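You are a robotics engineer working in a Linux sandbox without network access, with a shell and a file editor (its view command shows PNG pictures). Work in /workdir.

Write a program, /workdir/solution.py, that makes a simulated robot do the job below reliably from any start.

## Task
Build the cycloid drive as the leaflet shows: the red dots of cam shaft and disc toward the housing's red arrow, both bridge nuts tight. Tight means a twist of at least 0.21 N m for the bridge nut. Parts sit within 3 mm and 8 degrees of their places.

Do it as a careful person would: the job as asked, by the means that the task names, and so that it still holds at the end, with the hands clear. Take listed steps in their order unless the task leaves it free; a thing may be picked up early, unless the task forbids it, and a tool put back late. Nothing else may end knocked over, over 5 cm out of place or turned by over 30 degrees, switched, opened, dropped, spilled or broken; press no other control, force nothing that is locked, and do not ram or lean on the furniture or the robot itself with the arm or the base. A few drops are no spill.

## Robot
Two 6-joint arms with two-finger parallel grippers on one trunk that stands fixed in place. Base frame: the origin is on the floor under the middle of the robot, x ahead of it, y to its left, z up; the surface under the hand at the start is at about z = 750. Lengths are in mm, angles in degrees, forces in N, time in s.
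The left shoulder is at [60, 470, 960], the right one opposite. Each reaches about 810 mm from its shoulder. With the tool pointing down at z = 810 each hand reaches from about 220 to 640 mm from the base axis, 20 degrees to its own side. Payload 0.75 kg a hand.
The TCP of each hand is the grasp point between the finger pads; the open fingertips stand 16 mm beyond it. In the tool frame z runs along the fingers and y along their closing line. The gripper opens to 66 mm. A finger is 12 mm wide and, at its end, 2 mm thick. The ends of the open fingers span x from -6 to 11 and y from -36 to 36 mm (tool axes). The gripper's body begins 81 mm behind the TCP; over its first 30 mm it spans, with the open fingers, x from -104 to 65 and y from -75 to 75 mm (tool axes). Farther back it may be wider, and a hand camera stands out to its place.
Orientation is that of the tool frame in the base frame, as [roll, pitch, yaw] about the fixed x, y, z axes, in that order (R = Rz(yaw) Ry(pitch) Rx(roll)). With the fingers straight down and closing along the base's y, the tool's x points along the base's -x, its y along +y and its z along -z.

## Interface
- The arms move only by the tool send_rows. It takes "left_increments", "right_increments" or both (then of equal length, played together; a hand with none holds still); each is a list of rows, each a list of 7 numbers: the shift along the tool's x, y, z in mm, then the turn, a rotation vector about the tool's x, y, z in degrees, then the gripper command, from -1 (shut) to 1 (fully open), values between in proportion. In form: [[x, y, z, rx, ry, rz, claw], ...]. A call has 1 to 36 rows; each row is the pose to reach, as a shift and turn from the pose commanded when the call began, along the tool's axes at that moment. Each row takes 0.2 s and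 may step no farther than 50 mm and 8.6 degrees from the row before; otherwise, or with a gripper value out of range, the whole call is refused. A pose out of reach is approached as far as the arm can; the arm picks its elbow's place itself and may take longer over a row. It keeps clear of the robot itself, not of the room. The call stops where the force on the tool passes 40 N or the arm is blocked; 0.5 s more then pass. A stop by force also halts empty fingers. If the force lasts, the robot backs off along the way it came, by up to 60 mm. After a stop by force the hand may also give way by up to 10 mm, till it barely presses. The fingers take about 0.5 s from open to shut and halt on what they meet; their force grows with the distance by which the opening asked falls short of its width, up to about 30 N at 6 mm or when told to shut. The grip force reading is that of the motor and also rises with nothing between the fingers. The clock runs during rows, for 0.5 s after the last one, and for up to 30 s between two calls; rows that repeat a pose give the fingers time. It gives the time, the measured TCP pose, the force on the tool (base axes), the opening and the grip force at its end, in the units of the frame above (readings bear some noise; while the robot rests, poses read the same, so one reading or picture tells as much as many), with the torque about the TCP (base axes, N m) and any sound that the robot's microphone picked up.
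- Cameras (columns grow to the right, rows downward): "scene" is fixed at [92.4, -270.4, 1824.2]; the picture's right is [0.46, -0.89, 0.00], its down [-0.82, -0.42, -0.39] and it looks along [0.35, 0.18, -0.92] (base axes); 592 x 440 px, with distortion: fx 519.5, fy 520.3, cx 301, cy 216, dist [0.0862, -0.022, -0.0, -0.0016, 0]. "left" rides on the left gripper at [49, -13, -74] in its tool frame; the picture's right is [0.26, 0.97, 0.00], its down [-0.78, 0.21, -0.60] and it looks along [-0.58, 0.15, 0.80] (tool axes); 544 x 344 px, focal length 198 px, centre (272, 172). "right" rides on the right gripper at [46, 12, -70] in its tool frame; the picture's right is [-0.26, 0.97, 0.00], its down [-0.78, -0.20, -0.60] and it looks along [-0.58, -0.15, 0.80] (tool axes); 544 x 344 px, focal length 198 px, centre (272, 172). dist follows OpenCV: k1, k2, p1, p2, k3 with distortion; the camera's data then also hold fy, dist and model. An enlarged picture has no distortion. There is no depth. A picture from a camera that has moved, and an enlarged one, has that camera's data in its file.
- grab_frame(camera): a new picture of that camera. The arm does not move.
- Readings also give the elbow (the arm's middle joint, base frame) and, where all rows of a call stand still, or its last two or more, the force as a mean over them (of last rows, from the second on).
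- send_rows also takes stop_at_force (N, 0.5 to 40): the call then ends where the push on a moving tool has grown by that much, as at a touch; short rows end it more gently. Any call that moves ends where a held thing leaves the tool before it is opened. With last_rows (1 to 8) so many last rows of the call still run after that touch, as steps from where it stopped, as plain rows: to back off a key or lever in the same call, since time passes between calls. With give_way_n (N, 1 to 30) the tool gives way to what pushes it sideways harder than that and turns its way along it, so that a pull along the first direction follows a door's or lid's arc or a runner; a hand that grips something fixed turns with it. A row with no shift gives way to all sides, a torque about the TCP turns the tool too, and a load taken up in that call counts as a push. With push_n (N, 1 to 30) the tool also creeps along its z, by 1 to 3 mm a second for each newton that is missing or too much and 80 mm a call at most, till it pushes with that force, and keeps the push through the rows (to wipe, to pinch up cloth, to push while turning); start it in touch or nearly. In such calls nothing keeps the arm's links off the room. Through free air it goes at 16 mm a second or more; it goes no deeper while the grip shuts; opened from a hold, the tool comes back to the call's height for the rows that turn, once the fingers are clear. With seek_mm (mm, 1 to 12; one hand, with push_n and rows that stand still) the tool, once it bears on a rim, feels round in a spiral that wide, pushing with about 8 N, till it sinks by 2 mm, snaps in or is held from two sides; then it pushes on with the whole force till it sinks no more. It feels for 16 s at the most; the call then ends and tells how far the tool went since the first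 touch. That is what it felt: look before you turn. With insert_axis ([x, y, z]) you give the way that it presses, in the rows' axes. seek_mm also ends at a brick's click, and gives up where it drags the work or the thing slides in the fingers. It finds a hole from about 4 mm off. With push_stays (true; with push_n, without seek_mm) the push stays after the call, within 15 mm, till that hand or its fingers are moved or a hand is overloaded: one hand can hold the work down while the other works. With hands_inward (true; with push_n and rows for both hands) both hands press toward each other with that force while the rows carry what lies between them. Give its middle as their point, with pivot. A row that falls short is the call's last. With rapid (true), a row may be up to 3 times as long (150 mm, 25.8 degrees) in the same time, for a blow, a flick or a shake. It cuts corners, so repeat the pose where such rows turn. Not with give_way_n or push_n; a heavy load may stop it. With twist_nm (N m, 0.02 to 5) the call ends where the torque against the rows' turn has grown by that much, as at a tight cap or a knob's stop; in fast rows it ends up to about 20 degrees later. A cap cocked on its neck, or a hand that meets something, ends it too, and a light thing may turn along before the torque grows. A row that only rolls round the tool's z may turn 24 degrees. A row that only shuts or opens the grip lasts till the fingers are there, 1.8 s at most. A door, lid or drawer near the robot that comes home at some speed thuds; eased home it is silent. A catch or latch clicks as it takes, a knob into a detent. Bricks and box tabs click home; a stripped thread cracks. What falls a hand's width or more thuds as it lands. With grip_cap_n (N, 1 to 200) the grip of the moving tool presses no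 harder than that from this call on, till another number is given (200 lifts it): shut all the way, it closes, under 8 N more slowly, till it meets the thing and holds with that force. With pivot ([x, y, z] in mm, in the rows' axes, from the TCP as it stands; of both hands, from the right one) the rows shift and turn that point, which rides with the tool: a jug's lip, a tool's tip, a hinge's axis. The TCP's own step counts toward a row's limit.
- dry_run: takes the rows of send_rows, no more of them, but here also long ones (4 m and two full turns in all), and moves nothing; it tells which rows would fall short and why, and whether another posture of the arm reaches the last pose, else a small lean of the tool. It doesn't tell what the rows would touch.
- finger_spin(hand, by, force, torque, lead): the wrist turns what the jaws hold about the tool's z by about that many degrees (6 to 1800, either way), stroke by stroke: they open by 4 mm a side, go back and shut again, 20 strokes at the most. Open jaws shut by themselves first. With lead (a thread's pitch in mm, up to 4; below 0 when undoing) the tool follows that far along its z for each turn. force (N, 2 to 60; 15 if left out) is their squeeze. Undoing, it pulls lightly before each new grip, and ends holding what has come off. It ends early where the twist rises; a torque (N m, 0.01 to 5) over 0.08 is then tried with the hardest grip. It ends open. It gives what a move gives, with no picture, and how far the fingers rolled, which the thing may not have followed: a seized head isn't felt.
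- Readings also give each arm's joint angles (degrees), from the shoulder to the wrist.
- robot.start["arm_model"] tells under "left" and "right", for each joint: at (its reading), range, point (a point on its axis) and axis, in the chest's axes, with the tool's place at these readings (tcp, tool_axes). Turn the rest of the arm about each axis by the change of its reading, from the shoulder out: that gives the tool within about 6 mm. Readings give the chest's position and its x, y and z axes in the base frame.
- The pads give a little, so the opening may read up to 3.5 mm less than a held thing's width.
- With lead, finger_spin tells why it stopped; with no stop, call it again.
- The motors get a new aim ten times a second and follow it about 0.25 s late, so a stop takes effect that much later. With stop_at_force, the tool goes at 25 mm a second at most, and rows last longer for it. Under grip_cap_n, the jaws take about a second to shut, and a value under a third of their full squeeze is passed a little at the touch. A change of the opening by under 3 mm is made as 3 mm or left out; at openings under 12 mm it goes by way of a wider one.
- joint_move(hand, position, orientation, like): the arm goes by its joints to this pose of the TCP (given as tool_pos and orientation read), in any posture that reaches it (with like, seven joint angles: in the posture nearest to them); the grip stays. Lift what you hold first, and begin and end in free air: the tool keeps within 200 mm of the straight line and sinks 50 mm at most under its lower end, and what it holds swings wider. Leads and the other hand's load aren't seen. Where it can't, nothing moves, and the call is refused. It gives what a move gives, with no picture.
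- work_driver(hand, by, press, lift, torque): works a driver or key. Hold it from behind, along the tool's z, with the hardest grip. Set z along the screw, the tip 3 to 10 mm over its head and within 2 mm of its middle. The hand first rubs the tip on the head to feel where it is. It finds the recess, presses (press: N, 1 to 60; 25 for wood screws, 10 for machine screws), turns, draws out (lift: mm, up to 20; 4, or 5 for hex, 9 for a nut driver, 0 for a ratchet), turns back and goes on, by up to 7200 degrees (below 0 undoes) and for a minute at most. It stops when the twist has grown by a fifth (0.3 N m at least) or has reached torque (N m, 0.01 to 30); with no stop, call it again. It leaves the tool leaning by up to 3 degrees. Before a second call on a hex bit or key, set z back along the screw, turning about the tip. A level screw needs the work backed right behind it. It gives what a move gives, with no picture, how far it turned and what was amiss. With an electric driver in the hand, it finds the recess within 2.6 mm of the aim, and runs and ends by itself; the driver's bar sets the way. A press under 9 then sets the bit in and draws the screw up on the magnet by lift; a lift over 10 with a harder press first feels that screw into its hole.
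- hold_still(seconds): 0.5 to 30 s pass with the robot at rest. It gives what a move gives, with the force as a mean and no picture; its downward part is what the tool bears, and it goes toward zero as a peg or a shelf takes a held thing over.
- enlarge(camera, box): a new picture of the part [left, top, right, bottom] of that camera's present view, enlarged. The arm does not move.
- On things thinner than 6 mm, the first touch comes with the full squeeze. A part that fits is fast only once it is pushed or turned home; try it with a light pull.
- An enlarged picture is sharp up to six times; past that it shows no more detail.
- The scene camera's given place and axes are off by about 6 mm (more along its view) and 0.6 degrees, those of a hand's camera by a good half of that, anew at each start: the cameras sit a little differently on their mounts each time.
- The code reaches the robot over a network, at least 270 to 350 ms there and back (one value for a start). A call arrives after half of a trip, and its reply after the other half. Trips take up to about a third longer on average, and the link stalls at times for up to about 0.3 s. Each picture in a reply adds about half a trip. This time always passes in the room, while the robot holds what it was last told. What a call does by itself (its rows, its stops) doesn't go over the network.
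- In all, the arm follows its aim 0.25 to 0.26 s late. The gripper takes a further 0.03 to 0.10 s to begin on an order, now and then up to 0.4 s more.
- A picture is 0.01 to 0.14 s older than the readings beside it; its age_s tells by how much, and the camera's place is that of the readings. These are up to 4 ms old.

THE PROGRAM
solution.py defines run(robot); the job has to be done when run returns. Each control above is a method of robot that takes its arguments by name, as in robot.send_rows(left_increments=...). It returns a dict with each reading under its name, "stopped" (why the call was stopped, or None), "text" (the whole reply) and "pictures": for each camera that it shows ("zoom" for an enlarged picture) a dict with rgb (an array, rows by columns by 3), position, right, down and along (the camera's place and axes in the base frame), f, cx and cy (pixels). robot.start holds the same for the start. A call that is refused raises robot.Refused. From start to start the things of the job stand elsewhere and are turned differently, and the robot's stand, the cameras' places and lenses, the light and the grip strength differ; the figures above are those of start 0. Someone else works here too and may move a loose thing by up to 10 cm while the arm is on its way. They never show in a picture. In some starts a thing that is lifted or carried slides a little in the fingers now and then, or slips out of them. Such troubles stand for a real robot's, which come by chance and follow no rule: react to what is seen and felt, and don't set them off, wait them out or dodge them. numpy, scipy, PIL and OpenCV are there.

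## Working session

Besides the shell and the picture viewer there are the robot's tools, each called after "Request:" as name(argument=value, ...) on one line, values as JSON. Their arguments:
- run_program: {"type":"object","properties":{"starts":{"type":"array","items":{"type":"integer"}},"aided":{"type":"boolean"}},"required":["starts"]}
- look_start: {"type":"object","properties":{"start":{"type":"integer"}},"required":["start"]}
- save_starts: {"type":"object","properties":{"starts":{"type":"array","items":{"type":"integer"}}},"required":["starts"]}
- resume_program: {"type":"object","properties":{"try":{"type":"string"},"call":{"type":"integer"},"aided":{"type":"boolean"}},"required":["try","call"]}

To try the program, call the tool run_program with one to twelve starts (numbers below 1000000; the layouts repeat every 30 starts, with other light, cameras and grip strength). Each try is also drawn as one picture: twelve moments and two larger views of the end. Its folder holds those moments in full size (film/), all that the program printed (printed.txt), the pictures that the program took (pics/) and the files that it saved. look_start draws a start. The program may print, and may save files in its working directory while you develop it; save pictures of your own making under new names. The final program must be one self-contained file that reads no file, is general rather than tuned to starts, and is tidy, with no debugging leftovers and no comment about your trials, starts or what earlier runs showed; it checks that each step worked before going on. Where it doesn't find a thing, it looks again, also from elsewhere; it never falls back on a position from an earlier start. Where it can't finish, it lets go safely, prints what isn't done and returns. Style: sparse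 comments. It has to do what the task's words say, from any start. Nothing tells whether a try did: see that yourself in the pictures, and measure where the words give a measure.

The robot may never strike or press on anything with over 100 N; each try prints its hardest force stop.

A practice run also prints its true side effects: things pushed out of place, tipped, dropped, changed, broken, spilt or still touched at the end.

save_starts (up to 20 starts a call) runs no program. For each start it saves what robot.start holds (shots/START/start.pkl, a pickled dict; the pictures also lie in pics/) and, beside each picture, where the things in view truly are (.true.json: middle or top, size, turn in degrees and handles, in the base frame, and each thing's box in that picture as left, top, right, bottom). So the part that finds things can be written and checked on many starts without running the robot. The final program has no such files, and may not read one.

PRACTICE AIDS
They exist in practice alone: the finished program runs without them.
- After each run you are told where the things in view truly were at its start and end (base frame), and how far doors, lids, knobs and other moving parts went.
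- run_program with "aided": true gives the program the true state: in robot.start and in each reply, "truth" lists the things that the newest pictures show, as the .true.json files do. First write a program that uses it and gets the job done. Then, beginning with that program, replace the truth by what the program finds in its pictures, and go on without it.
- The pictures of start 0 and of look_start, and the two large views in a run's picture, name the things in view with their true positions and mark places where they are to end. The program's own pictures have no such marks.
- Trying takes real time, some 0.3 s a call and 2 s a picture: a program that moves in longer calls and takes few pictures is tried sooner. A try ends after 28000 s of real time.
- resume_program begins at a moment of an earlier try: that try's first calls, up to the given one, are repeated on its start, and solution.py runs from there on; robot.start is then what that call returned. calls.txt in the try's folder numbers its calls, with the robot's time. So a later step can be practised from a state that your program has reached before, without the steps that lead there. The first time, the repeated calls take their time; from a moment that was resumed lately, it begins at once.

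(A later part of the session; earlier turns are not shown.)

```bash
cd /workdir; cat src/40_arm.py src/60_bench.py
```

```text
# ---------------------------------------------------------------- the arms

UPPER_ARM, FOREARM, HAND = 305.94, 300.0, 199.8
LOWEST = np.array([-150, -50, 20, -150, 8, -168]) * DEG
HIGHEST = np.array([150, 79, 150, 150, 118, 168]) * DEG
FULL_OPENING = 66.0

# A joint stops short of its aim by its play, which grows with the load, and droops under the load.
PLAY = np.array([0.12, 0.17, 0.17, 0.13, 0.17, 0.13]) * DEG
PLAY_PER_LOAD = np.array([0, 0.08, 0.08, 0, 0, 0]) * DEG
DROOP_PER_LOAD = np.array([0, 0.14, 0.14, 0.5, 0.35, 0]) * DEG
SMALL_STEP = np.array([0.05, 0.05, 0.05, 0.2, 0.2, 0.2]) * DEG
SHOULDER = np.eye(6)[1]

# An arm's errors: the joints' offsets, their bending per N m, and a nudge of the camera's mount.
ARM_USUAL = np.r_[np.array([0, 0.15, -0.6, 0, 0, 0, 0, 0, 0.15, 0.27, 0.17, 0]) * DEG, np.zeros(6)]
ARM_DOUBT = np.r_[np.array([1, 0.7, 0.7, 2.5, 1.7, 3.5, 0, 0.05, 0.08, 0.1, 0.1, 0]) * DEG, [4] * 3, [0.7 * DEG] * 3]


def about(axis, angle):
    c, s = np.cos(angle), np.sin(angle)
    i, j = (axis + 1) % 3, (axis + 2) % 3
    out = np.zeros(np.shape(angle) + (3, 3))
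    out[..., axis, axis] = 1
    out[..., i, i], out[..., i, j], out[..., j, i], out[..., j, j] = c, -s, s, c
    return out


def compose(rotation, position):
    pose = np.zeros(np.broadcast_shapes(rotation.shape[:-2], np.shape(position)[:-1]) + (4, 4))
    pose[..., :3, :3], pose[..., :3, 3], pose[..., 3, 3] = rotation, position, 1
    return pose


def pointing_down(yaw, tilt):
    """Tool axes that lean toward yaw by tilt, with the camera on the lower side."""
    return about(2, yaw) @ about(1, np.pi - tilt)


class Linkage:
    """The kinematics of one arm."""

    def __init__(self, shoulder):
        self.shoulder = np.array(shoulder, float)

    def chain(self, joints):
        """The joints' points and axes, and the tool's pose."""
        base = about(2, joints[..., 0])
        upper = base @ about(1, joints[..., 1])
        fore = upper @ about(1, joints[..., 2])
        rolled = fore @ about(2, joints[..., 3])
        tool = rolled @ about(1, joints[..., 4]) @ about(2, joints[..., 5])
        elbow = self.shoulder + UPPER_ARM * upper[..., 2]
        wrist = elbow + FOREARM * fore[..., 2]
        shoulder = np.broadcast_to(self.shoulder, wrist.shape)
        points = np.stack([shoulder, shoulder, elbow, wrist, wrist, wrist], -2)
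        axes = np.stack([base[..., 2], base[..., 1], base[..., 1], fore[..., 2], rolled[..., 1], tool[..., 2]], -2)
        return points, axes, compose(tool, wrist + HAND * tool[..., 2])

    def pose(self, joints):
        return self.chain(joints)[2]

    def joints(self, pose):
        wrist = pose[..., :3, 3] - HAND * pose[..., :3, 2] - self.shoulder
        cosine = ((wrist ** 2).sum(-1) - UPPER_ARM ** 2 - FOREARM ** 2) / (2 * UPPER_ARM * FOREARM)
        bend = np.arccos(np.clip(cosine, -1, 1))
        swing = np.arctan2(wrist[..., 1], wrist[..., 0])
        lift = (np.arctan2(np.hypot(wrist[..., 0], wrist[..., 1]), wrist[..., 2])
                - np.arctan2(FOREARM * np.sin(bend), UPPER_ARM + FOREARM * np.cos(bend)))
        m = np.swapaxes(about(2, swing) @ about(1, lift + bend), -1, -2) @ pose[..., :3, :3]
        return np.stack([swing, lift, bend, np.arctan2(m[..., 1, 2], m[..., 0, 2]),
                         np.arccos(np.clip(m[..., 2, 2], -1, 1)), np.arctan2(m[..., 2, 1], -m[..., 2, 0])], -1)

    def torques(self, joints):
        """What the arm's own weight puts on each joint, in N m."""
        points, axes, tool = self.chain(joints)
        elbow, wrist = points[..., 2, :], points[..., 3, :]
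        masses = [(0.79, 0.3 * self.shoulder + 0.7 * elbow, 2), (0.73, (elbow + wrist) / 2, 3),
                  (0.9, wrist + 70 * tool[..., :3, 2] - 8 * tool[..., :3, 0], 6)]
        total = np.zeros(np.shape(joints))
        for mass, at, count in masses:
            lever = at[..., None, :] - points[..., :count, :]
            total[..., :count] += 0.0098 * mass * (axes[..., :count, 1] * lever[..., 0]
                                                   - axes[..., :count, 0] * lever[..., 1])
        return total

    def slopes(self, joints, point):
        """How a nudge about that point, carried by the tool, follows from the joints."""
        points, axes, _ = self.chain(joints)
        return np.c_[np.cross(axes, point - points), axes].T


def lens_pose(picture):
    axes = np.array([picture[key] for key in ("right", "down", "along")], float).T
    return compose(Rotation.from_matrix(axes).as_matrix(), np.array(picture["position"], float))


class Stopped(Exception):
    """The robot ended a move early."""


class Arm:
    """One arm. Joints are as the motors read them; poses are where the hand truly is."""

    def __init__(self, robot, side):
        self.robot, self.side = robot, side
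        self.sign = 1 if side == "left" else -1
        self.linkage = Linkage((60, 470 * self.sign, 960))
        self.read(robot.start)
        self.aim, self.ways, self.trim = self.joints, np.zeros(6), None
        self.claw = 1.0
        self.load, self.failures, self.barred = None, [], []
        wide = robot.start["pictures"][side]
        self.wide = View(Image(np.asarray(wide["rgb"])), wide["f"], (wide["cx"] - 0.5, wide["cy"] - 0.5), np.eye(4))
        self.given_mount = inverse(self.linkage.pose(self.joints)) @ lens_pose(wide)
        self.errors = ARM_USUAL.copy()

    def read(self, reply):
        self.reply = reply
        axes = Rotation.from_euler("xyz", reply[self.side + "_orientation"], degrees=True).as_matrix()
        self.joints = self.linkage.joints(compose(axes, np.array(reply[self.side + "_tool_pos"], float)))
        self.opening = float(reply[self.side + "_opening"])
        self.push, self.twist = float(reply[self.side + "_ft_force"][2]), -axes[:, 2] @ reply[self.side + "_ft_torque"]
        return reply

    def true_joints(self, joints, errors=None):
        errors = self.errors if errors is None else errors
        return joints + errors[:6] + errors[6:12] * self.linkage.torques(joints)

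    def pose_at(self, joints):
        return self.linkage.pose(self.true_joints(joints))

    def joints_for(self, pose):
        joints = self.linkage.joints(pose)
        return 2 * joints - self.true_joints(joints)

    def leeway(self, joints):
        """How far the joints are from their limits, or, as a like angle, the hand from the arm's own foot."""
        reach = np.linalg.norm((self.linkage.pose(joints)[..., :3, 3] - self.linkage.shoulder)[..., :2], axis=-1)
        return np.minimum(np.minimum(joints - LOWEST, HIGHEST - joints).min(-1), (reach - 175) / UPPER_ARM)

    @property
    def tool(self):
        return self.pose_at(self.joints)

    @property
    def mount(self):
        return nudge(self.given_mount, self.errors[12:])

    @property
    def aside(self):
        """How far along the closing line the camera has to look to see past the load."""
        return 5 * self.given_mount[1, 3] if self.load and self.load.kind.radius > 20 else 0.0

    def picture(self, points):
        """A view, enlarged so that it just holds these points."""
        uv, size = self.wide.seen_from(self.tool @ self.mount).project(points), self.wide.size
        box = size * np.clip(((uv.max(0) - uv.min(0)) / size).max(), 1 / 6, 1)
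        corner = np.clip((uv.max(0) + uv.min(0) - box) / 2, 0, size - box)
        box = [int(round(v)) for v in (*corner, *(corner + box))]
        shot = self.robot.enlarge(camera=self.side, box=box)["pictures"]["zoom"]
        self.joints = self.linkage.joints(lens_pose(shot) @ inverse(self.given_mount))
        screens = [(finger_solids(self.opening), np.eye(4))] + ([self.load.body] if self.load else [])
        return View(Image(np.asarray(shot["rgb"])), float(shot["f"]), (shot["cx"] - 0.5, shot["cy"] - 0.5),
                    self.tool @ self.mount, [(shape, inverse(self.mount) @ pose) for shape, pose in screens], self)

    def rows_for(self, path):
        steps = inverse(self.linkage.pose(self.aim)) @ self.linkage.pose(np.array(path))
        return np.c_[steps[:, :3, 3], Rotation.from_matrix(steps[:, :3, :3]).as_rotvec(degrees=True)]

    def order(self, rows):
        return {self.side + "_increments": np.c_[rows, np.full(len(rows), self.claw)].tolist()}

    def play(self, rows):
        return self.read(self.robot.send_rows(**self.order(rows)))["stopped"]

    def may_reach(self, pose):
        """Whether the robot lets the hand come that near to its body."""
        above, there = self.joints_for(np.array([shift(Z * 90) @ pose, shift([-4, 0, -3]) @ pose]))
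        text = self.robot.dry_run(**self.order(self.rows_for([*np.linspace(self.aim, above, 9)[1:], there])))["text"]
        return not ("robot's body" in text and "last pose" in text)

    def send(self, path):
        """Plays a list of joint aims, one a row."""
        for first in range(0, len(path), 36):
            rows, self.aim = self.rows_for(path[first:first + 36]), path[first:first + 36][-1]
            reason = self.play(rows)
            lag = gap(self.linkage.pose(self.joints), self.linkage.pose(self.aim))
            if reason or "out of reach" in self.reply["text"] or norm(lag[:3]) > 45 or norm(lag[3:]) > 9 * DEG:
                self.back_off()
                raise Stopped(reason or "a pose was out of reach")

    def stride(self, start, end, pace):
        """Joint aims from start to end, in steps no longer than pace mm."""
        poses = self.linkage.pose(start + np.linspace(0, 1, 9)[:, None] * (end - start))
        steps = np.array([gap(a, b) for a, b in zip(poses, poses[1:])])
        rows = 8 * max(np.linalg.norm(steps[:, :3], axis=1).max() / pace,
                       np.linalg.norm(steps[:, 3:], axis=1).max() / (min(8.0, pace / 2) * DEG))
        count = int(rows) + 1
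        return list(start + (np.arange(1, count + 1) / count)[:, None] * (end - start))

    def lead(self, joints, ways):
        """The aim that brings the joints there when they move these ways."""
        torques = self.linkage.torques(joints)
        return joints + ways * (PLAY + PLAY_PER_LOAD * np.abs(torques)) - DROOP_PER_LOAD * torques

    def go(self, stations, pace=45.0, onward=False):
        """Moves through these joint stations. Onward, it keeps the lead that the aim has now."""
        trim = self.aim - self.lead(self.joints, self.ways) if onward else 0.0
        path, last = [self.aim], self.joints
        for joints, step in zip(stations, np.broadcast_to(pace, len(stations))):
            ways = np.where(np.abs(joints - last) > 0.02 * DEG, np.sign(joints - last), self.ways)
            if (ways != self.ways).any():
                path += self.stride(path[-1], self.lead(last, ways) + trim, 45.0)
            path += self.stride(path[-1], self.lead(joints, ways) + trim, step)
            last, self.ways, self.trim = joints, ways, None
        self.send(path[1:] + path[-1:])

    def course(self, poses):
        """The aims for a row of closely spaced poses; joints that hardly move on the way get no lead."""
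        joints = self.joints_for(poses)
        return self.lead(joints, np.clip(np.gradient(joints, axis=0) / (0.4 * DEG), -1, 1))

    def follow(self, aims):
        self.ways, self.trim = np.zeros(6), None
        self.send(self.stride(self.aim, aims[0], 45.0) + [*aims[1:], aims[-1]])

    def correction(self, pose, point):
        """The step of the shoulder and the wrist that takes a point of the tool to where that pose has it.

        These follow small steps well; the other joints, and a shoulder that turns back, do not.
        """
        step, used, weights = np.zeros(6), [1, 3, 4, 5], np.array([1, 1, 1, 5, 5, 60])
        for _ in range(3):
            now = self.pose_at(self.joints + step)
            miss = np.r_[carry(pose, point) - carry(now, point), turn_of(pose @ inverse(now))]
            slopes = self.linkage.slopes(self.true_joints(self.joints + step), carry(now, point))[:, used]
            step[used] += np.linalg.lstsq(slopes * weights[:, None], miss * weights, rcond=None)[0]
        return np.maximum(step, np.where(SHOULDER, 0, -np.inf))

    def jog(self, step, pace=4.0):
        """Moves on by a small step. Joints that are to stay get an aim in the middle of their play."""
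        trim = self.aim - self.lead(self.joints, self.ways)
        if self.trim is not None:
            trim[3:] = (self.trim + (trim - self.trim) * (self.ways != 0) / 2)[3:]
        self.ways, self.trim = np.clip(step / SMALL_STEP, -1, 1), trim
        start = self.lead(self.joints, self.ways) + trim
        self.send(self.stride(self.aim, start, 45.0) + self.stride(start, start + step, pace) + [start + step])

    def steer(self, pose, point):
        self.jog(self.correction(pose, point))
        return carry(pose, point) - carry(self.tool, point)

    def line_up(self, pose, point):
        """Sets the wrist so that lowering the shoulder alone takes the point to where that pose has it."""
        goal = carry(pose, point)
        for _ in range(6):
            step, height = self.correction(pose, point), carry(self.tool, point)[2] - goal[2]
            if height < 8 and norm((carry(self.pose_at(self.joints + step * SHOULDER), point) - goal)[:2]) < 0.5:
                return
            step[1] *= 1 - 6 / height if height > 8 else 0
            self.jog(step)

    def sink(self, depth):
        self.jog(SHOULDER * depth / norm((self.tool[:3, 3] - self.linkage.shoulder)[:2]), 2.0)

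    def unwind(self):
        self.send([np.r_[self.aim[:5], self.joints[5]]])

    def jump(self, joints):
        """Goes there by an order that doesn't build on the last aim."""
        self.ways, self.trim = np.zeros(6), None
        aim = self.lead(joints, self.ways)
        pose = self.linkage.pose(aim)
        angles = Rotation.from_matrix(pose[:3, :3]).as_euler("xyz", degrees=True)
        self.read(self.robot.joint_move(hand=self.side, position=pose[:3, 3].tolist(), orientation=angles.tolist(),
                                        like=list(self.reply[self.side + "_joint angles"])))
        self.aim = aim

    def back_off(self):
        """Rises from wherever the last order has left the aim, and takes a known aim again."""
        if not self.load:
            self.set_opening(self.opening + 12)
        self.play(np.outer([0, 0, 10, 20, 30, 40, 40], np.r_[self.tool[2, :3], 0, 0, 0]))
        self.jump(np.clip(self.joints, LOWEST, HIGHEST))

    def set_opening(self, opening):
        self.claw = float(np.clip(2 * opening / FULL_OPENING - 1, -1, 1))

    def open_to(self, opening):
        self.set_opening(opening)
        self.send([self.aim] * 3)


# ---------------------------------------------------------------- what is on the table

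KIT = {BRIDGE: 1, DISC: 1, FLANGE: 1, NUT: 2, BUSH: 1, STAND: 1, SHAFT: 1, PIN: 9}
LOOK_ALIKES = [(BRIDGE,), (DISC,), (FLANGE,), (BUSH, NUT), (STAND,), (SHAFT,), (PIN,)]


class Unfinished(Exception):
    """The job can't go on."""


class Bench:
    """Where everything is, and the looking that it takes to know it.

    Loose things have poses in the room, fitted ones in the housing's frame.
    """

    def __init__(self, robot):
        self.arms = [Arm(robot, "left"), Arm(robot, "right")]
        self.busy = None
        self.housing, self.mats, self.loose, self.fitted = None, [], [], []
        self.sightings, self.rails, self.bad_spots, self.extent = [], [], [], None

    def assembly(self, pose=None, without=None):
        pose = self.housing.pose if pose is None else pose
        return [Thing(part.kind, pose @ part.pose) for part in self.fitted if part is not without]

    def things(self, without=None):
        fixed = [self.housing] + self.assembly(without=without) if self.housing else []
        return fixed + [thing for thing in self.loose if thing is not without]

    def bodies(self, without=None):
        mats = [(mat.shape, shift(-1.5 * Z) @ mat.pose) for mat in self.mats]
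        return [OWN_FRAME] + mats + [thing.body for thing in self.things(without)]

    def ground(self):
        return Terrain([thing.body for thing in self.mats + [self.housing] + self.assembly()])

    def terrain(self, without=None):
        if self.extent is None:
            return Terrain([], 505)
        corners = np.concatenate([self.extent] + [thing.corners for thing in self.mats + self.things()])
        low, high = self.extent = np.array([corners.min(0), corners.max(0)])
        bodies = [mat.body for mat in self.mats] + self.rails + self.bodies(without)
        return Terrain(bodies, high[0] + 15, (low[1] - 90, high[1] + 90))

    def nearest(self, point):
        return min(self.arms, key=lambda arm: norm(point - arm.linkage.shoulder))

    def rest_joints(self, arm):
        return arm.joints_for(compose(pointing_down(0.0, 0.0), np.array([320, 480 * arm.sign, 985])))

    def use(self, arm):
        """Makes way for this arm by parking the other."""
        if self.busy not in (None, arm):
            travel(self.busy, self.terrain(), self.rest_joints(self.busy))
        self.busy = arm

    def face(self, arm, point, distance, bearing, slant):
        """Brings the camera before the point, if it can. The bearing counts from the arm's own direction."""
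        self.use(arm)
        if not arm.load:
            arm.set_opening(FULL_OPENING)
        terrain, way = self.terrain(), slanted(heading(point - arm.linkage.shoulder) + bearing * DEG, slant * DEG)
        joints = viewpoint(arm, terrain, point, distance, way)
        if joints is not None:
            with contextlib.suppress(Stopped):
                travel(arm, terrain, joints)
                return True
        return False

    def look(self, arm, point, distance, bearing, slant, reach):
        """A view of what is within reach of the point, or None."""
        return arm.picture(box_around(point, reach)) if self.face(arm, point, distance, bearing, slant) else None

    def sweep(self, area, bearings):
        """Views that together show the area once from each bearing."""
        views, points = [], ground_points(*area, 20) + Z * MAT_HEIGHT
        owners = np.array([self.nearest(point).sign for point in points])
        for arm in sorted(self.arms, key=lambda other: other is not self.busy):
            for bearing in bearings:
                left = points[owners == arm.sign]
                while len(left):
                    near = np.linalg.norm(left[:, None] - left, axis=2) < 100
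                    if near.sum(1).max() < 6:
                        break
                    gain = near @ near.sum(1) ** -1.0 - np.linalg.norm(left - arm.tool[:3, 3], axis=1) / 2000
                    centre = left[near[gain.argmax()]].mean(0)
                    view = self.look(arm, centre, 260, bearing, 25, 85)
                    done = np.linalg.norm(left - centre, axis=1) <= np.linalg.norm(left - centre, axis=1).min() + 30
                    if view:
                        views.append(view)
                        done |= view.shows(left, [OWN_FRAME], 25) & view.shows(left + Z * 40, border=15)
                    left = left[~done]
        return views

    def calibrate_camera(self, arm):
        for point in (320, 480), (380, 400), (300, 300):
            self.look(arm, np.array([point[0], point[1] * arm.sign, TABLE]), 300, 0, 10, 200)
            arm.open_to(40)
            fit = search_fingers(arm.picture(carry(arm.tool, box_around(np.zeros(3), 34, -12, TIP))))
            if fit and fit.score > 0.45:
                self.sightings.append(Sighting(fit, None, (0.3, 0.2 * DEG)))
                adjust(self.sightings)
                return

    def find_housing(self):
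        points = ground_points(*WORKSPACE + 60, 120) + Z * PLATE
        for point in sorted(points, key=lambda p: norm(p - [370, -70, TABLE])):
            view = self.look(self.nearest(point), point, 290, 0, 10, 110)
            fit = view and search_housing(view, point, 130)
            if fit and fit.score > 0.55 and fit.share > 0.4:
                self.housing = Thing(HOUSING, upright(fit.pose, TABLE))
                self.sightings.append(Sighting(fit, self.housing, (0.5, 0.15 * DEG)))
                adjust(self.sightings)
                return
        raise Unfinished("the housing was not found")

    def calibrate_arm(self, arm):
        """Learns the arm's errors from views of the housing from all around."""
        count = 0
        for bearing, slant, distance in ((0, 20, 240), (70, 30, 190), (140, 25, 190), (-140, 25, 190),
                                         (-70, 40, 190), (0, 50, 200), (0, 5, 160)):
            centre = self.housing.pose[:3, 3] + Z * PLATE
            view = self.look(arm, centre, distance, bearing, slant, 65 if count else 90)
            fit = view and search_housing(view, centre, 60 if count < 3 else 24)
            if fit and fit.score > 0.55 and fit.share > 0.4:
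                self.sightings.append(Sighting(fit, self.housing, (0.5, 0.15 * DEG)))
                adjust(self.sightings)
                count += 1
        return count >= 4

    def survey(self):
        for arm in self.arms:
            arm.jump(self.rest_joints(arm))
        for arm in self.arms:
            self.calibrate_camera(arm)
        self.find_housing()
        for arm in self.arms[::-1]:
            if not self.calibrate_arm(arm):
                self.find_housing()
                self.calibrate_arm(arm)
        views = self.sweep(WORKSPACE, (50, -50))
        self.mats = search_mats(views)
        for mat in self.mats:
            for view in views:
                if view.shows(carry(mat.pose, mat.shape.points)).mean() > 0.15:
                    sharpen(mat, view, [self.housing.body], 5, (1.5, 0.3 * DEG))
            mat.pose = upright(mat.pose, TABLE)
        self.take_stock(views, TABLE + MAT_HEIGHT + 1)
        self.extent = self.housing.corners

    def sight_housing(self, arm, reach):
        """The housing's pose as the arm's camera sees it from where it is; None if it has been moved."""
        view = arm.picture(box_around(self.housing.pose[:3, 3] + Z * PLATE, reach))
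        seen = Thing(HOUSING, self.housing.pose, np.array([3, 3, 0.8]), np.array([0.3, 0.3, 1.5]) * DEG)
        if sharpen(seen, view, [part.body for part in self.assembly()], 7, least=0.5).score <= 0.5:
            return self.follow_housing(arm)
        self.housing.pose = upright(seen.pose, TABLE)
        return seen.pose

    def follow_housing(self, arm):
        was = self.housing.pose
        for bearing in (0, 70, -70, 140):
            view = self.look(arm, was[:3, 3] + Z * PLATE, 280, bearing, 20, 170)
            if not view:
                continue
            found, fits = [], []
            for pose in (was @ turn(Z * yaw) for yaw in np.arange(-60, 61, 4) * DEG):
                found += match(view, HOUSING.shape, [pose], grid(120, 3), 3, [p.body for p in self.assembly(pose)])
            for _, pose in sorted(found, key=lambda item: -item[0])[:6]:
                seen = Thing(HOUSING, pose, np.array([5, 5, 1]), np.array([0.3, 0.3, 4]) * DEG)
                fits.append(sharpen(seen, view, [part.body for part in self.assembly(pose)], 6))
            best = max(fits, key=lambda fit: fit.score * min(1, 4 * fit.share), default=None)
            if best and best.score > 0.55 and best.share > 0.15:
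                self.housing.pose = upright(best.pose, TABLE)
                return
        raise Unfinished("the housing was lost from sight")

    def missing(self, kind):
        held = [arm.load for arm in self.arms if arm.load]
        return KIT[kind] - sum(thing.kind is kind for thing in self.loose + self.fitted + held)

    def collect(self, kinds, views, area, ceiling, askew=False):
        """Adds the missing parts of these kinds that the views show, with a closer look where in doubt."""
        ground, refuted = self.ground(), []
        found = [thing for kind in kinds if self.missing(kind) for thing in search_parts(
            kind, self.missing(kind), views, ground, self.things(), self.bodies(), area, ceiling, askew)]
        for thing in sorted(found, key=lambda guess: -guess.score):
            if thing.score < 0.36 or len(refuted) > 4:
                return
            settle(thing, ground)
            if not self.missing(thing.kind) or any(clash(thing, other) for other in self.things()):
                continue
            plain = thing.score > 0.62 and ground.height(thing.middle) <= TABLE + MAT_HEIGHT + 1
            if plain or self.study(thing) and not any(clash(thing, other) for other in self.things()):
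                self.loose.append(thing)
            else:
                refuted.append(thing)

    def take_stock(self, views, ceiling):
        self.loose = []
        for kinds in LOOK_ALIKES:
            self.collect(kinds, views, WORKSPACE, ceiling)

    def study(self, thing):
        """Looks closely from two sides, and tells whether the thing is there."""
        arm, others, kind = self.nearest(thing.middle), self.bodies(thing), thing.kind
        views = []
        for bearing in (60, -60, 0, 130):
            view = len(views) < 2 and self.look(arm, thing.middle, 170, bearing, 30, kind.span / 2 + 8)
            if view and view.contour(*thing.body, others)[2] > 0.6:
                views.append(view)
        if not views or scrutinise(thing, views, others) < kind.least:
            return False
        if kind.stain in ("warm", "blue") and not any(view.coarse(thing.middle, 1.0).likely(kind, thing.middle[None])
                                                      for view in views):
            return False
        settle(thing, self.ground())
        if kind is FLANGE and not tipped(thing):
            views = [self.look(arm, carry(thing.pose, Z * 15), 220, bearing, 62, 42) for bearing in (-45, 0, 45)]
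            align_flange(thing, [view for view in views if view], others)
        return True

    def search_near(self, kind, point):
        area = np.clip(point[:2] + [[-180], [180]], WORKSPACE[0] - 10, WORKSPACE[1] + 70)
        views = self.sweep(area, (45, -45))
        for askew in (False, True):
            self.collect([kind], views, area, TABLE + PLATE + NUT_LEVEL + 1, askew)

    def search(self, kind):
        """Finds all loose things anew, from other sides than before, till one of this kind is among them."""
        for bearings in (100, 0), (-100, 30):
            views = self.sweep(WORKSPACE, bearings)
            self.take_stock(views, TABLE + PLATE + 1)
            self.collect([kind], views, WORKSPACE, TABLE + PLATE + NUT_LEVEL + 1, askew=True)
            if any(thing.kind is kind for thing in self.loose):
                return
        raise Unfinished(f"no {kind.name} was found")

    def free_spots(self, thing):
        """Level places with room to put the thing down: some between the arms, and more around the housing."""
        terrain, room = self.terrain(thing), int(thing.kind.span / 2 + 10)
        corners = np.concatenate([other.corners[:, :2] for other in self.mats + [self.housing]])
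        planes, points = ConvexHull(corners).equations, ground_points(*WORKSPACE, 10)
        points[:, 2] = terrain.height(points)
        rim = points[:, None] + polar(room - 4, np.arange(12) * np.pi / 6)
        points = points[((points[:, :2] @ planes[:, :2].T + planes[:, 2]).max(1) < 10)
                        & (terrain.height(rim, 4).max(1) - terrain.height(rim).min(1) < 1)
                        & (terrain.height(points, int(0.7 * room)) < points[:, 2] + 1)
                        & (points[:, 2] < TABLE + MAT_HEIGHT + 1)]
        shafts = [(other.middle, 75) for other in self.loose if other.kind is SHAFT and other is not thing]
        for centre, distance in shafts + [(spot, 25 + room) for spot in self.bad_spots]:
            points = points[np.linalg.norm((points - centre)[:, :2], axis=1) > distance]
        spots, shoulders = [], np.array([arm.linkage.shoulder for arm in self.arms])
        while len(points) and len(spots) < 28:
            centres = shoulders if len(spots) < 8 else self.housing.pose[None, :3, 3]
            spots.append(points[np.linalg.norm(points[:, None] - centres, axis=2).max(1).argmin()])
            points = points[np.linalg.norm(points - spots[-1], axis=1) > 45]
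        return spots
```

```bash
cd /workdir; cat src/48_find.py; cat q1.py q2.py q3.py rp.py
```

```text
# ---------------------------------------------------------------- finding things

WORKSPACE = np.array([(190.0, -620.0), (650.0, 520.0)])
ON_SIDE = turn(-Y * np.pi / 2)  # mark up, as the cam shaft rolls to rest


def ground_points(low, high, step):
    return lattice(np.arange(low[0], high[0], step), np.arange(low[1], high[1], step), (TABLE,))


def search_mats(views):
    """The two dark squares on the light table, from all views laid together."""
    step, low = 3.0, WORKSPACE[0] - 60
    points = ground_points(low, WORKSPACE[1] + 60, step) + Z * MAT_HEIGHT
    total, count = np.zeros(len(points)), np.zeros(len(points))
    for view in views:
        seen = view.shows(points, [OWN_FRAME])
        total[seen] += np.log(sample(view.rgb, view.project(points[seen])).mean(1) + 10)
        count[seen] += 1
    size = (len(np.unique(points[:, 0])), -1)
    light = np.where(count > 0, total / np.maximum(count, 1), np.nan).reshape(size).astype(np.float32)
    along = np.linspace(-0.45, 0.45, 16) * MAT_SIDE
    best, yaws = np.zeros(light.shape), np.zeros(light.shape)
    margin = int(MAT_SIDE / step)
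    padded = np.pad(light, margin, constant_values=np.nan)

    def moved(offset):
        i, j = np.rint(offset[:2] / step).astype(int) + margin
        return padded[i:i + light.shape[0], j:j + light.shape[1]]

    for yaw in np.arange(0, 90, 3) * DEG:
        score = 0
        for out, across in (polar(1, yaw + np.array([k, k + 1]) * np.pi / 2) for k in range(4)):
            for place in out * MAT_SIDE / 2 + along[:, None] * across:
                score += np.nan_to_num(np.clip(moved(place + 7 * out) - moved(place - 7 * out), -0.3, 0.3))
        yaws[score > best] = yaw
        best = np.maximum(best, score)
    mats, best = [], best.ravel() / (0.3 * 4 * len(along))
    while len(mats) < 2 and best.max() > 0.4:
        at = points[best.argmax()] * [1, 1, 0] + Z * TABLE
        mats.append(Thing(MAT, standing(at, yaws.ravel()[best.argmax()])))
        best[np.linalg.norm(points - at, axis=1) < MAT_SIDE] = 0
    return mats


def sharpen(thing, view, others=(), reach=5.0, slack=(0.2, 0.1 * DEG), turns=((0, 0, 0),), least=0.4):
    """Corrects the thing's pose by one more view, and gives the fit."""
    slack, middle = np.repeat(slack, 3), thing.middle
    view = view.coarse(middle, thing.kind.detail)
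    step = max(0.8, reach / 12, 1.0 / view.scale(middle))
    starts = [shift(middle) @ turn(vector) @ shift(-middle) @ thing.pose for vector in turns]
    found = match(view, thing.shape, starts, grid(reach, step, view.pose[:3, :2].T), step, others, keep=2)
    room = np.linalg.inv(thing.spread + np.diag(slack ** 2))
    spans = np.array([1.6, 0.9, 0.5, 0.3]) * max(1.0, step / 1.2) ** np.array([1, 1, 0.5, 0])
    fits = [Fit(view, thing.shape, pose, thing.pose, room, others, spans) for _, pose in found or [(0, thing.pose)]]
    if found and thing.kind in (PIN, SHAFT) and view.scale(middle) > 4:
        starts = [shift(unit(middle - view.eye) * depth) @ found[0][1] for depth in range(-4, 5, 2)]
        found = match(view, thing.shape, starts, grid(2.4, 0.4, view.pose[:3, :2].T), 0.45, others, keep=2)
        fits += [Fit(view, thing.shape, pose, thing.pose, room, others, (0.7, 0.5, 0.3)) for _, pose in found]
    fit = max(fits, key=lambda item: item.score)
    if fit.score > least:
        firmness, pull = fit.softened(slack)
        thing.learn(firmness, firmness @ gap(thing.pose, fit.pose) + pull)
    return fit


def fit_held(load, view, others=()):
    """The fit of a part between the fingers, where it may have slid, and swung about their closing line."""
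    kind, pad = load.kind, np.array([PAD_X, 0, TIP - 4])
    view = view.coarse(load.middle, kind.detail)
    small, found = view.coarse(load.middle, 4.0), []
    offsets = lattice(np.arange(-16, 17) / 2, (-0.4, 0, 0.4), np.arange(-24, 29) / 2)
    for pitch in np.sinh(np.arange(-14, 15) / 4) * 3 * DEG:
        pose = shift(pad) @ turn(Y * pitch) @ shift(-pad) @ load.pose
        points, normals, _ = small.contour(kind.shape, pose, others)
        if len(points) >= 12:
            thin = slice(None, None, len(points) // 120 + 1)
            oddness = np.log1p(((offsets / [1, 0.4, 0.8]) ** 2).sum(1) + (pitch / (1.5 * DEG)) ** 2)
            scores = small.scan(points[thin], normals[thin], offsets) - 0.025 * oddness
            found.append((scores.max(), shift(offsets[scores.argmax()]) @ pose))
    firmness = loose(np.array([0.4, 0.3, 0.3]), np.array([1, 1, 2]) * DEG)
    spans = (np.clip(kind.span / 36, 0.8, 1.6), 0.8, 0.5, 0.3)
    fits = [(score, Fit(view, kind.shape, pose, pose, firmness, others, spans))
            for score, pose in sorted(found, key=lambda item: -item[0])[:3]]
    return max(fits, key=lambda item: item[0] + item[1].score, default=(0, None))[1]


def on_two_pins(pose):
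    """A leaning flange's pose, spun so that two of its pins are equally low."""
    return pose @ turn(Z * (heading(pose[2]) + 22.5 * DEG))


def tipped(thing):
    return thing.kind is FLANGE and 47 * DEG < lean(thing.pose) < 60 * DEG


@functools.lru_cache(maxsize=None)
def rests(kind, step, askew):
    """The ways in which such a part may rest, with its middle over the origin; askew, propped up on something."""
    def yaws(arc, lever):
        count = int(arc * lever / (2.5 * step)) + 1
        return [turn(Z * arc * k / count) for k in range(count)]

    radius = {SHAFT: ECCENTRIC, FLANGE: 0}.get(kind, kind.radius)
    poses = yaws(kind.period / (4 if askew and kind is DISC else 1), radius)
    if askew and kind is BRIDGE:
        poses = [pose @ turn(way * tilt * DEG) for pose in poses for tilt in (X * 11, X * 22, X * 35, Y * 25)
                 for way in (1, -1)]
    elif askew and kind is FLANGE:
        poses = [on_two_pins(turn(axis)) for tilt, count in ((20, 8), (36, 12), (54, 24), (137, 24), (160, 8), (180, 1))
                 for axis in polar(tilt * DEG, np.arange(count) * 2 * np.pi / count)]
    elif askew or kind is BUSH:
        tilts = {DISC: (20, 38, 160, 180), BUSH: (0, 24), NUT: (24,)}.get(kind, ())
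        poses = [turn(axis) @ pose for pose in poses for tilt in tilts
                 for axis in polar(tilt * DEG, np.arange(8 if tilt % 180 else 1) * np.pi / 4)]
    if kind.rolls:
        poses += [yaw @ turn(Y * pitch * DEG) @ ON_SIDE for pitch in ((-40, -18, 18, 40) if askew else (0,))
                  for yaw in yaws(np.pi * (2 - kind.reversible), kind.span / 2.5)]
    return np.array([kind.resting(pose) for pose in poses])


def streaks(eye):
    """Lines along the side of a pin that faces the eye, where its gloss draws stripes."""
    points = np.concatenate([polar(PIN.radius, heading(eye) + side * DEG, np.linspace(3, PIN.height - 3, 7))
                             for side in (-36, -12, 12, 36)])
    return points, np.tile(Z, (len(points), 1))


@functools.lru_cache(maxsize=2000)
def rough_outline(kind, way, glossy):
    eye = 250 * unit(np.array(way))
    points, tangents = kind.shape.outline(eye)
    thin = slice(None, None, len(points) // 60 + 1)
    lines = [(points[thin], tangents[thin])] + [streaks(eye)] * glossy
    return tuple(np.concatenate(column) for column in zip(*lines))


def glance(kind, pose, view, step, offsets):
    """How well a view agrees with such a part in this pose, for each shift of it."""
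    small = view.coarse(pose[:3, 3], 1.8 / step)
    way = tuple(np.rint(6 * unit((view.eye - pose[:3, 3]) @ pose[:3, :3])))
    return small.scan(*small.place(rough_outline(kind, way, kind is PIN and lies(pose)), pose), offsets)


def rating(kind, fit):
    """The fit's score; for a lying pin, its stripes count as well."""
    if kind is not PIN or not lies(fit.pose):
        return fit.score
    small = fit.view.coarse(fit.pose[:3, 3], 2.0)
    gloss = small.scan(*small.place(streaks(carry(inverse(fit.pose), small.eye)), fit.pose), np.zeros((1, 3)))[0]
    return fit.score + 0.4 * (min(gloss, 0.55) - 0.4)


def candidates(kind, poses, view, ground, step):
    """The likeliest of these poses on these points of the ground, by one view."""
    inner = Z * min(kind.height / 2, 14)
    points = ground[view.shows(ground + inner, border=8)]
    if len(points):
        points = points[view.coarse(points.mean(0), 1.8 / step).likely(kind, points + inner)]
    tiles = (points[:, :2] // max(64, kind.span)) @ [1, 100]
    found = []
    for tile in np.unique(tiles):
        places = points[tiles == tile]
        centre = places.mean(0)
        scores = np.array([glance(kind, pose, view, step, places - centre) for pose in shift(centre) @ poses])
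        best = scores.max(0)
        while best.max() > 0.22:
            k = best.argmax()
            found.append((best[k], shift(places[k]) @ poses[scores[:, k].argmax()]))
            best[np.linalg.norm(places - places[k], axis=1) < min(kind.span / 2, 20)] = 0
    return [pose for _, pose in sorted(found, key=lambda item: -item[0])[:40 if kind.rolls else 6]]


def clash(thing, other):
    """Whether two things would fill the same room."""
    def inside(a, b):
        points = carry(inverse(b.pose) @ a.pose, np.r_[0.6 * a.kind.corners + 0.4 * a.kind.middle, [a.kind.middle]])
        return any(solid.distance(points).min() < -0.5 for solid in b.shape.solids)

    near = norm(thing.middle - other.middle) < (thing.kind.span + other.kind.span) / 2
    propped = lies(thing.pose) and (other.kind is STAND or thing.kind is SHAFT and other.kind is PIN)
    return near and not propped and (inside(thing, other) or other.kind is not HOUSING and inside(other, thing))


def agreement(scores):
    """The views' mean score without the worst; one view alone counts for little."""
    return np.mean((sorted(scores)[::-1] + [0.28, 0.28])[:max(2, len(scores) - 1)])


def search_parts(kind, count, views, ground, known, others, area, ceiling, askew):
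    """Likely parts of a kind, each with a score for how well the views agree on it."""
    step = float(np.clip(kind.span / 28, 1.8, 3.5))
    points = ground_points(*area, step)
    points[:, 2] = ground.height(points)
    points = points[points[:, 2] < ceiling] + Z * RAILS * (kind is BRIDGE)
    guesses = [Thing(kind, pose, 2.5, 8 * DEG) for view in views
               for pose in candidates(kind, rests(kind, step, askew), view, points, step)]
    guesses = [thing for thing in guesses if not any(clash(thing, other) for other in known)]
    corners = np.array([thing.corners[::len(kind.corners) // 10 + 1] for thing in guesses])
    showing = {thing: [] for thing in guesses}
    for view in views if guesses else ():
        for thing, seen in zip(guesses, view.shows(corners.reshape(-1, 3), others).reshape(len(guesses), -1)):
            if seen.mean() > 0.6:
                showing[thing].append((glance(kind, thing.pose, view, step, grid(1.4 * step, step / 2)).max(), view))
    tried, found = [], []
    for thing in sorted(guesses, key=lambda guess: -agreement([score for score, _ in showing[guess]])):
        if sum(norm(thing.middle - middle) < 7 for middle in tried) > 1 or len(tried) > 10 + 3 * count:
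            continue
        if any(clash(thing, other) for other in found if other.score > 0.6):
            continue
        tried.append(thing.middle)
        best = sorted(showing[thing], key=lambda item: -item[0])[:4]
        thing.score = agreement([rating(kind, sharpen(thing, view, others, 4, (1.0, 0.3 * DEG))) for _, view in best])
        found.append(thing)
    return found


def variants(thing):
    """The thing, and copies in the poses that it could be mistaken for."""
    if thing.kind is SHAFT and lies(thing.pose):
        cam, rolls = shift(ECCENTRIC * X), heading(thing.pose[2]) + np.arange(8) * np.pi / 4
        return [Thing(SHAFT, thing.pose @ cam @ turn(Z * roll) @ inverse(cam), 3.0, 8 * DEG) for roll in rolls]
    if thing.kind is NUT:
        return [Thing(NUT, pose, 3.0, 8 * DEG) for pose in (thing.pose, thing.pose @ NUT.flip)]
    if thing.kind is BRIDGE:
        return [Thing(BRIDGE, thing.pose @ shift(Y * slide), 3.0, 8 * DEG) for slide in range(-48, 49, 12)]
    axis, turns = thing.pose[:3, 2], [np.zeros(3)]
    if len(thing.kind.marks):
        turns += [axis * k * np.pi / 4 for k in range(1, 8)]
    if thing.kind is BUSH:
        turns += list(polar(14 * DEG, np.arange(6) * np.pi / 3))
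    copies = [Thing(thing.kind, thing.pose, 3.0, 8 * DEG) for _ in turns]
    for other, vector in zip(copies, turns):
        other.turn_by(vector)
    if thing.kind in (DISC, FLANGE):
        over = shift(Z * (8.1 if thing.kind is DISC else 39.6)) @ turn(X * np.pi)
        copies += [Thing(thing.kind, other.pose @ over, 3.0, 8 * DEG) for other in copies]
    return copies


def scrutinise(thing, views, others):
    """Settles the thing's pose by close views, and tells how well they agree with it."""
    rated = []
    for other in variants(thing):
        fits = [sharpen(other, view, others, 7, (0.8, 0.3 * DEG)) for view in views]
        score = np.mean([rating(thing.kind, fit) for fit in fits])
        red = [is_red for fit in fits
               for is_red in fit.view.redness(carry(fit.pose, thing.kind.marks), [(thing.shape, fit.pose)])]
        up = other.pose[2]
        favour = {NUT: up[2] < -0.7, SHAFT: up[0], FLANGE: 2 * (up[2] > 0)}.get(thing.kind, 0)
        rated.append((score + 0.2 * np.mean(red + [0]) + 0.06 * favour, score, other.pose))
    _, score, thing.pose = max(rated, key=lambda item: item[0])
    return score


def align_flange(flange, views, others):
    """Turns the flange's pose to where low views show its pins."""
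    pins, spins = flange_pins(), np.arange(0, 90, 0.5) * DEG
    total = np.zeros(len(spins))
    for view in views:
        seen = Thing(FLANGE, flange.pose, 2.0, 0.5 * DEG)
        pose = sharpen(seen, view, others).pose
        small, plate = view.coarse(seen.middle, 2.0), Shape().rod(36, 17.3, 22.3)
        outlines = [small.contour(pins, pose @ turn(Z * spin), others + [(plate, pose)]) for spin in spins]
        total += np.array([len(points) and len(points) * small.scan(points, normals, np.zeros((1, 3)))[0]
                           for points, normals, _ in outlines])
    flange.pose = flange.pose @ turn(Z * spins[np.argmax(total)])


def fit_bar(view, pose):
    """The fit of the red bar on the end of the standing cam shaft, which points the way of its dot."""
    bar = Shape(0.1)
    for a, b in zip(BAR, np.roll(BAR, 1, 0)):
        bar.line(a + 0.25 * unit(b - a), b - 0.25 * unit(b - a))
    found = match(view, bar, [pose @ turn(Z * spin * DEG) for spin in (-8, 0, 8)], grid(3, 0.15), 0.2)
    firmness = loose(np.array([1, 1, 3]), np.array([0.1, 0.1, 10]) * DEG)
    fits = [Fit(view, bar, start, start, firmness, spans=(0.4, 0.3, 0.2, 0.2)) for _, start in found]
    return max(fits, key=lambda fit: fit.score, default=None)


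def settle(thing, ground):
    """Puts the thing's pose squarely on the ground that it is nearest to."""
    kind, axis = thing.kind, thing.pose[:3, 2]
    if tipped(thing):
        thing.pose = on_two_pins(thing.pose)
    levels = np.r_[ground.height(thing.corners), ground.height(thing.corners, 3)]
    tip = np.cross(axis, unit(axis * (1 - Z if lies(thing.pose) else Z)))
    if norm(tip) < (12 if np.ptp(levels) < 1 else 4) * DEG:
        thing.turn_by(tip)
    if kind is BRIDGE:
        levels = np.r_[levels, levels + RAILS]
    rises = levels - thing.corners[:, 2].min()
    rise = rises[np.abs(rises).argmin()]
    thing.pose = shift(Z * rise * (-5 < rise < 8)) @ thing.pose
from rp import *
run='054_start162'; b=survey(run); a=b.arms[0]
b.loose=[t for t in b.loose if t.kind is not PIN]
b.fitted=[Thing(PIN,standing(h+Z*(PLATE-8))) for h in RING[1:]]
for yaw in (62,242):
  t=Thing(PIN,standing([373,74,758],yaw*DEG)@PIN.resting(ON_SIDE))
  for ns in (558,560),(562,564):
    vs=[view(a,run,n,66) for n in ns]
    s=scrutinise(t,vs,b.bodies(t)); print(ns,round(s,2),t.middle,lean(t.pose)/DEG,t.pose[:3,2]); 
    for n,v in zip(ns,vs): keep(v,[(t.shape,t.pose,[])],f'p{n}')
    settle(t,b.ground()); print('  settled',t.middle,lean(t.pose)/DEG)
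b.loose.append(t)
free=[Seat(RING[0]-8*Z,0,(8,))]
p=Plan(b,t,free,True); g=p.any_grip(t); print(g.cost, best_shove(b.terrain(t),b.arms,t)[0])
from rp import *
run='054_start153'; b=survey(run); a=b.arms[1]
br=[t for t in b.loose if t.kind is BRIDGE][0]
b.rails.append((Shape().slab(32, 60, -RAILS, 0), br.pose))
b.loose=[t for t in b.loose if t.kind in (NUT,STAND)]
b.fitted=[Thing(PIN,standing(h+Z*(PLATE-8))) for h in RING]+[Thing(k,standing(p+Z*PLATE)) for k,p in ((SHAFT,-CAM_FOOT*Z),(BUSH,3*X),(DISC,3*X),(FLANGE,2.7*Z))]
t=Thing(BRIDGE,standing([331,-110,750],-181*DEG))
vs=[view(a,run,n,66) for n in (800,802)]
s=scrutinise(t,vs,b.bodies(t)); print(round(s,2),t.middle,lean(t.pose)/DEG,yaw_of(t.pose)/DEG); settle(t,b.ground()); print(t.middle)
b.loose.append(t)
seats=[Seat(BRIDGE_LEVEL * Z, 0, (STUD - BRIDGE_LEVEL,))]
p=Plan(b,t,seats,True); g=p.any_grip(t); print(g.cost,g.arm.side,g.hold,tilt_of(g.hold)/DEG)
v=view(a,run,813,44); print('tool',a.tool)
held=Thing(BRIDGE,inverse(g.hold)); held.origin=t.pose; a.load=held
r=p.best_stop(a,g.hold,45.2); print(r[0],r[1][:3,3],r[2])
v=view(a,run,813,44).seen_from(a.mount); v.screens=[(finger_solids(46.2), inverse(a.mount))]
f=fit_held(held,v); print(f.score,gap(held.pose,f.pose)/U)
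th=copy.copy(held); th.pose=a.tool@held.pose
p2=Plan(b,th,seats,True); r=p2.best_stop(a,g.hold,45.2); print(r[0],r[1][:3,3],r[2])
for arm in b.arms:
  for k in np.nonzero(p.seated)[0]:
    c=strain(arm,p.terrain,p.poses[k]@p.holds,45.2,p.rise); print(arm.side,'seat',yaw_of(p.poses[k])/DEG,c[:5,6::12].T)
from rp import *
run='054_start152'; b=survey(run); a=b.arms[1]
b.loose=[]
b.fitted=[Thing(PIN,standing(h+Z*(PLATE-8))) for h in RING]+[Thing(k,standing(p+Z*PLATE)) for k,p in ((SHAFT,-CAM_FOOT*Z),(BUSH,3*X),(DISC,3*X),(FLANGE,2.7*Z),(BRIDGE,BRIDGE_LEVEL*Z))]
print('housing',b.housing.pose[:3,3],yaw_of(b.housing.pose)/DEG,carry(b.housing.pose,POSTS))
ns=numbers(run); print(ns[ns.index(886):])
def sight(n):
    v=view(a,run,n); seen = Thing(HOUSING, b.housing.pose, np.array([3, 3, 0.8]), np.array([0.3, 0.3, 1.5]) * DEG)
    f=sharpen(seen, v, [p.body for p in b.assembly()], 7, least=0.5); print(n,'sight',round(f.score,2),round(f.share,2),gap(b.housing.pose,seen.pose)/U,carry(seen.pose,POSTS[1]+Z*(PLATE+STUD)))
    keep(v,[(HOUSING.shape,seen.pose,[p.body for p in b.assembly()])],f'p{n}'); b.housing.pose=upright(seen.pose,TABLE)
a.opening=50
for n in (806,815,833,842,856): sight(n)
for n0,n1,n2 in ((893,894,904),(925,926,936),(958,959,967),(990,991,None)):
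    v=view(a,run,n0,29.5); print('tool',a.tool[:3,3],'tilt',tilt_of(a.tool)/DEG,'joints',a.joints/DEG)
    for n in (n0,n2):
        if n is None: continue
        if n==n0: a.load=Thing(NUT,inverse(holds(NUT)[0,0]))
        v=view(a,run,n,29.5).seen_from(a.mount); v.screens=[(finger_solids(31.5), inverse(a.mount))]
        f=fit_held(a.load,v); print(n,'held',round(f.score,2),gap(a.load.pose,f.pose)/U); a.load.pose=f.pose; keep(v,[(NUT.shape,f.pose,[])],f'p{n}')
        if n==n0: sight(n1)
# offline replay of a clean run's survey
import sys,glob,json,pickle,os,numpy as np
from PIL import Image as PI
import lib as L
from lib import *
np.set_printoptions(precision=2,suppress=True,linewidth=200)
U=np.r_[1,1,1,DEG,DEG,DEG]
def shot(run,n):
    d=json.load(open(f'runs/{run}/pics/{n:03d}_zoom.json')); d['rgb']=np.array(PI.open(f'runs/{run}/pics/{n:03d}_zoom.png').convert('RGB')); return d
def numbers(run): return sorted(int(os.path.basename(f).split('_')[0]) for f in glob.glob(f'runs/{run}/pics/*_zoom.png'))
def view(arm,run,n,opening=None):
    s=shot(run,n); arm.joints=arm.linkage.joints(lens_pose(s)@inverse(arm.given_mount))
    if opening: arm.opening=opening
    screens=[(finger_solids(arm.opening),np.eye(4))]+([arm.load.body] if arm.load else [])
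    return View(L.Image(s['rgb']),float(s['f']),(s['cx']-.5,s['cy']-.5),arm.tool@arm.mount,[(sh,inverse(arm.mount)@p) for sh,p in screens],arm)
def survey(run):
    path=f'v/survey_{run}.pkl'; S=run.split('start')[1]
    class R: start=pickle.load(open(f'shots/{S}/start.pkl','rb'))
    b=Bench(R)
    if not os.path.exists(path):
        ns=numbers(run)
        def send(a,p): a.aim=a.joints=p[-1]; a.opening=(a.claw+1)*33
        def jump(a,j): a.aim=a.joints=j
        def picture(a,pts):
            was=a.joints; v=view(a,run,ns.pop(0))
            if np.abs(was-a.joints).max()>8*DEG: print('diverged',ns[0],(was-a.joints)/DEG)
            return v
        Arm.send,Arm.jump,Arm.picture=send,jump,picture
        b.survey()
        pickle.dump(dict(err=[a.errors for a in b.arms],h=b.housing.pose,mats=[m.pose for m in b.mats],loose=[(t.kind.name,t.pose) for t in b.loose]),open(path,'wb'))
    d=pickle.load(open(path,'rb'))
    for a,e in zip(b.arms,d['err']): a.errors=e
    K={k.name:k for k in KIT}
    b.housing=Thing(HOUSING,d['h']); b.mats=[Thing(MAT,p) for p in d['mats']]; b.loose=[Thing(K[n],p) for n,p in d['loose']]; b.extent=b.housing.corners
    return b
def keep(view,items,name):
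    im=np.clip(255*(view.rgb/230.)**.7,0,255).astype(np.uint8)
    for sh,T,oth in items:
        P,_,_=view.contour(sh,T,oth)
        for u in view.project(P): cv2.circle(im,tuple(int(round(a*16)) for a in u),8,(0,255,0),-1,cv2.LINE_AA,4)
    cv2.imwrite(f'v/{name}.png',im[...,::-1])
if __name__=='__main__':
    b=survey(sys.argv[1]); print(sys.argv[1],b.housing.pose[:3,3],yaw_of(b.housing.pose)/DEG)
    for a in b.arms: print(a.errors[:12]/DEG,a.errors[12:]/U)
    for t in b.mats+b.loose: print(t.kind.name,t.middle.round(),round(lean(t.pose)/DEG),round(yaw_of(t.pose)/DEG))
```

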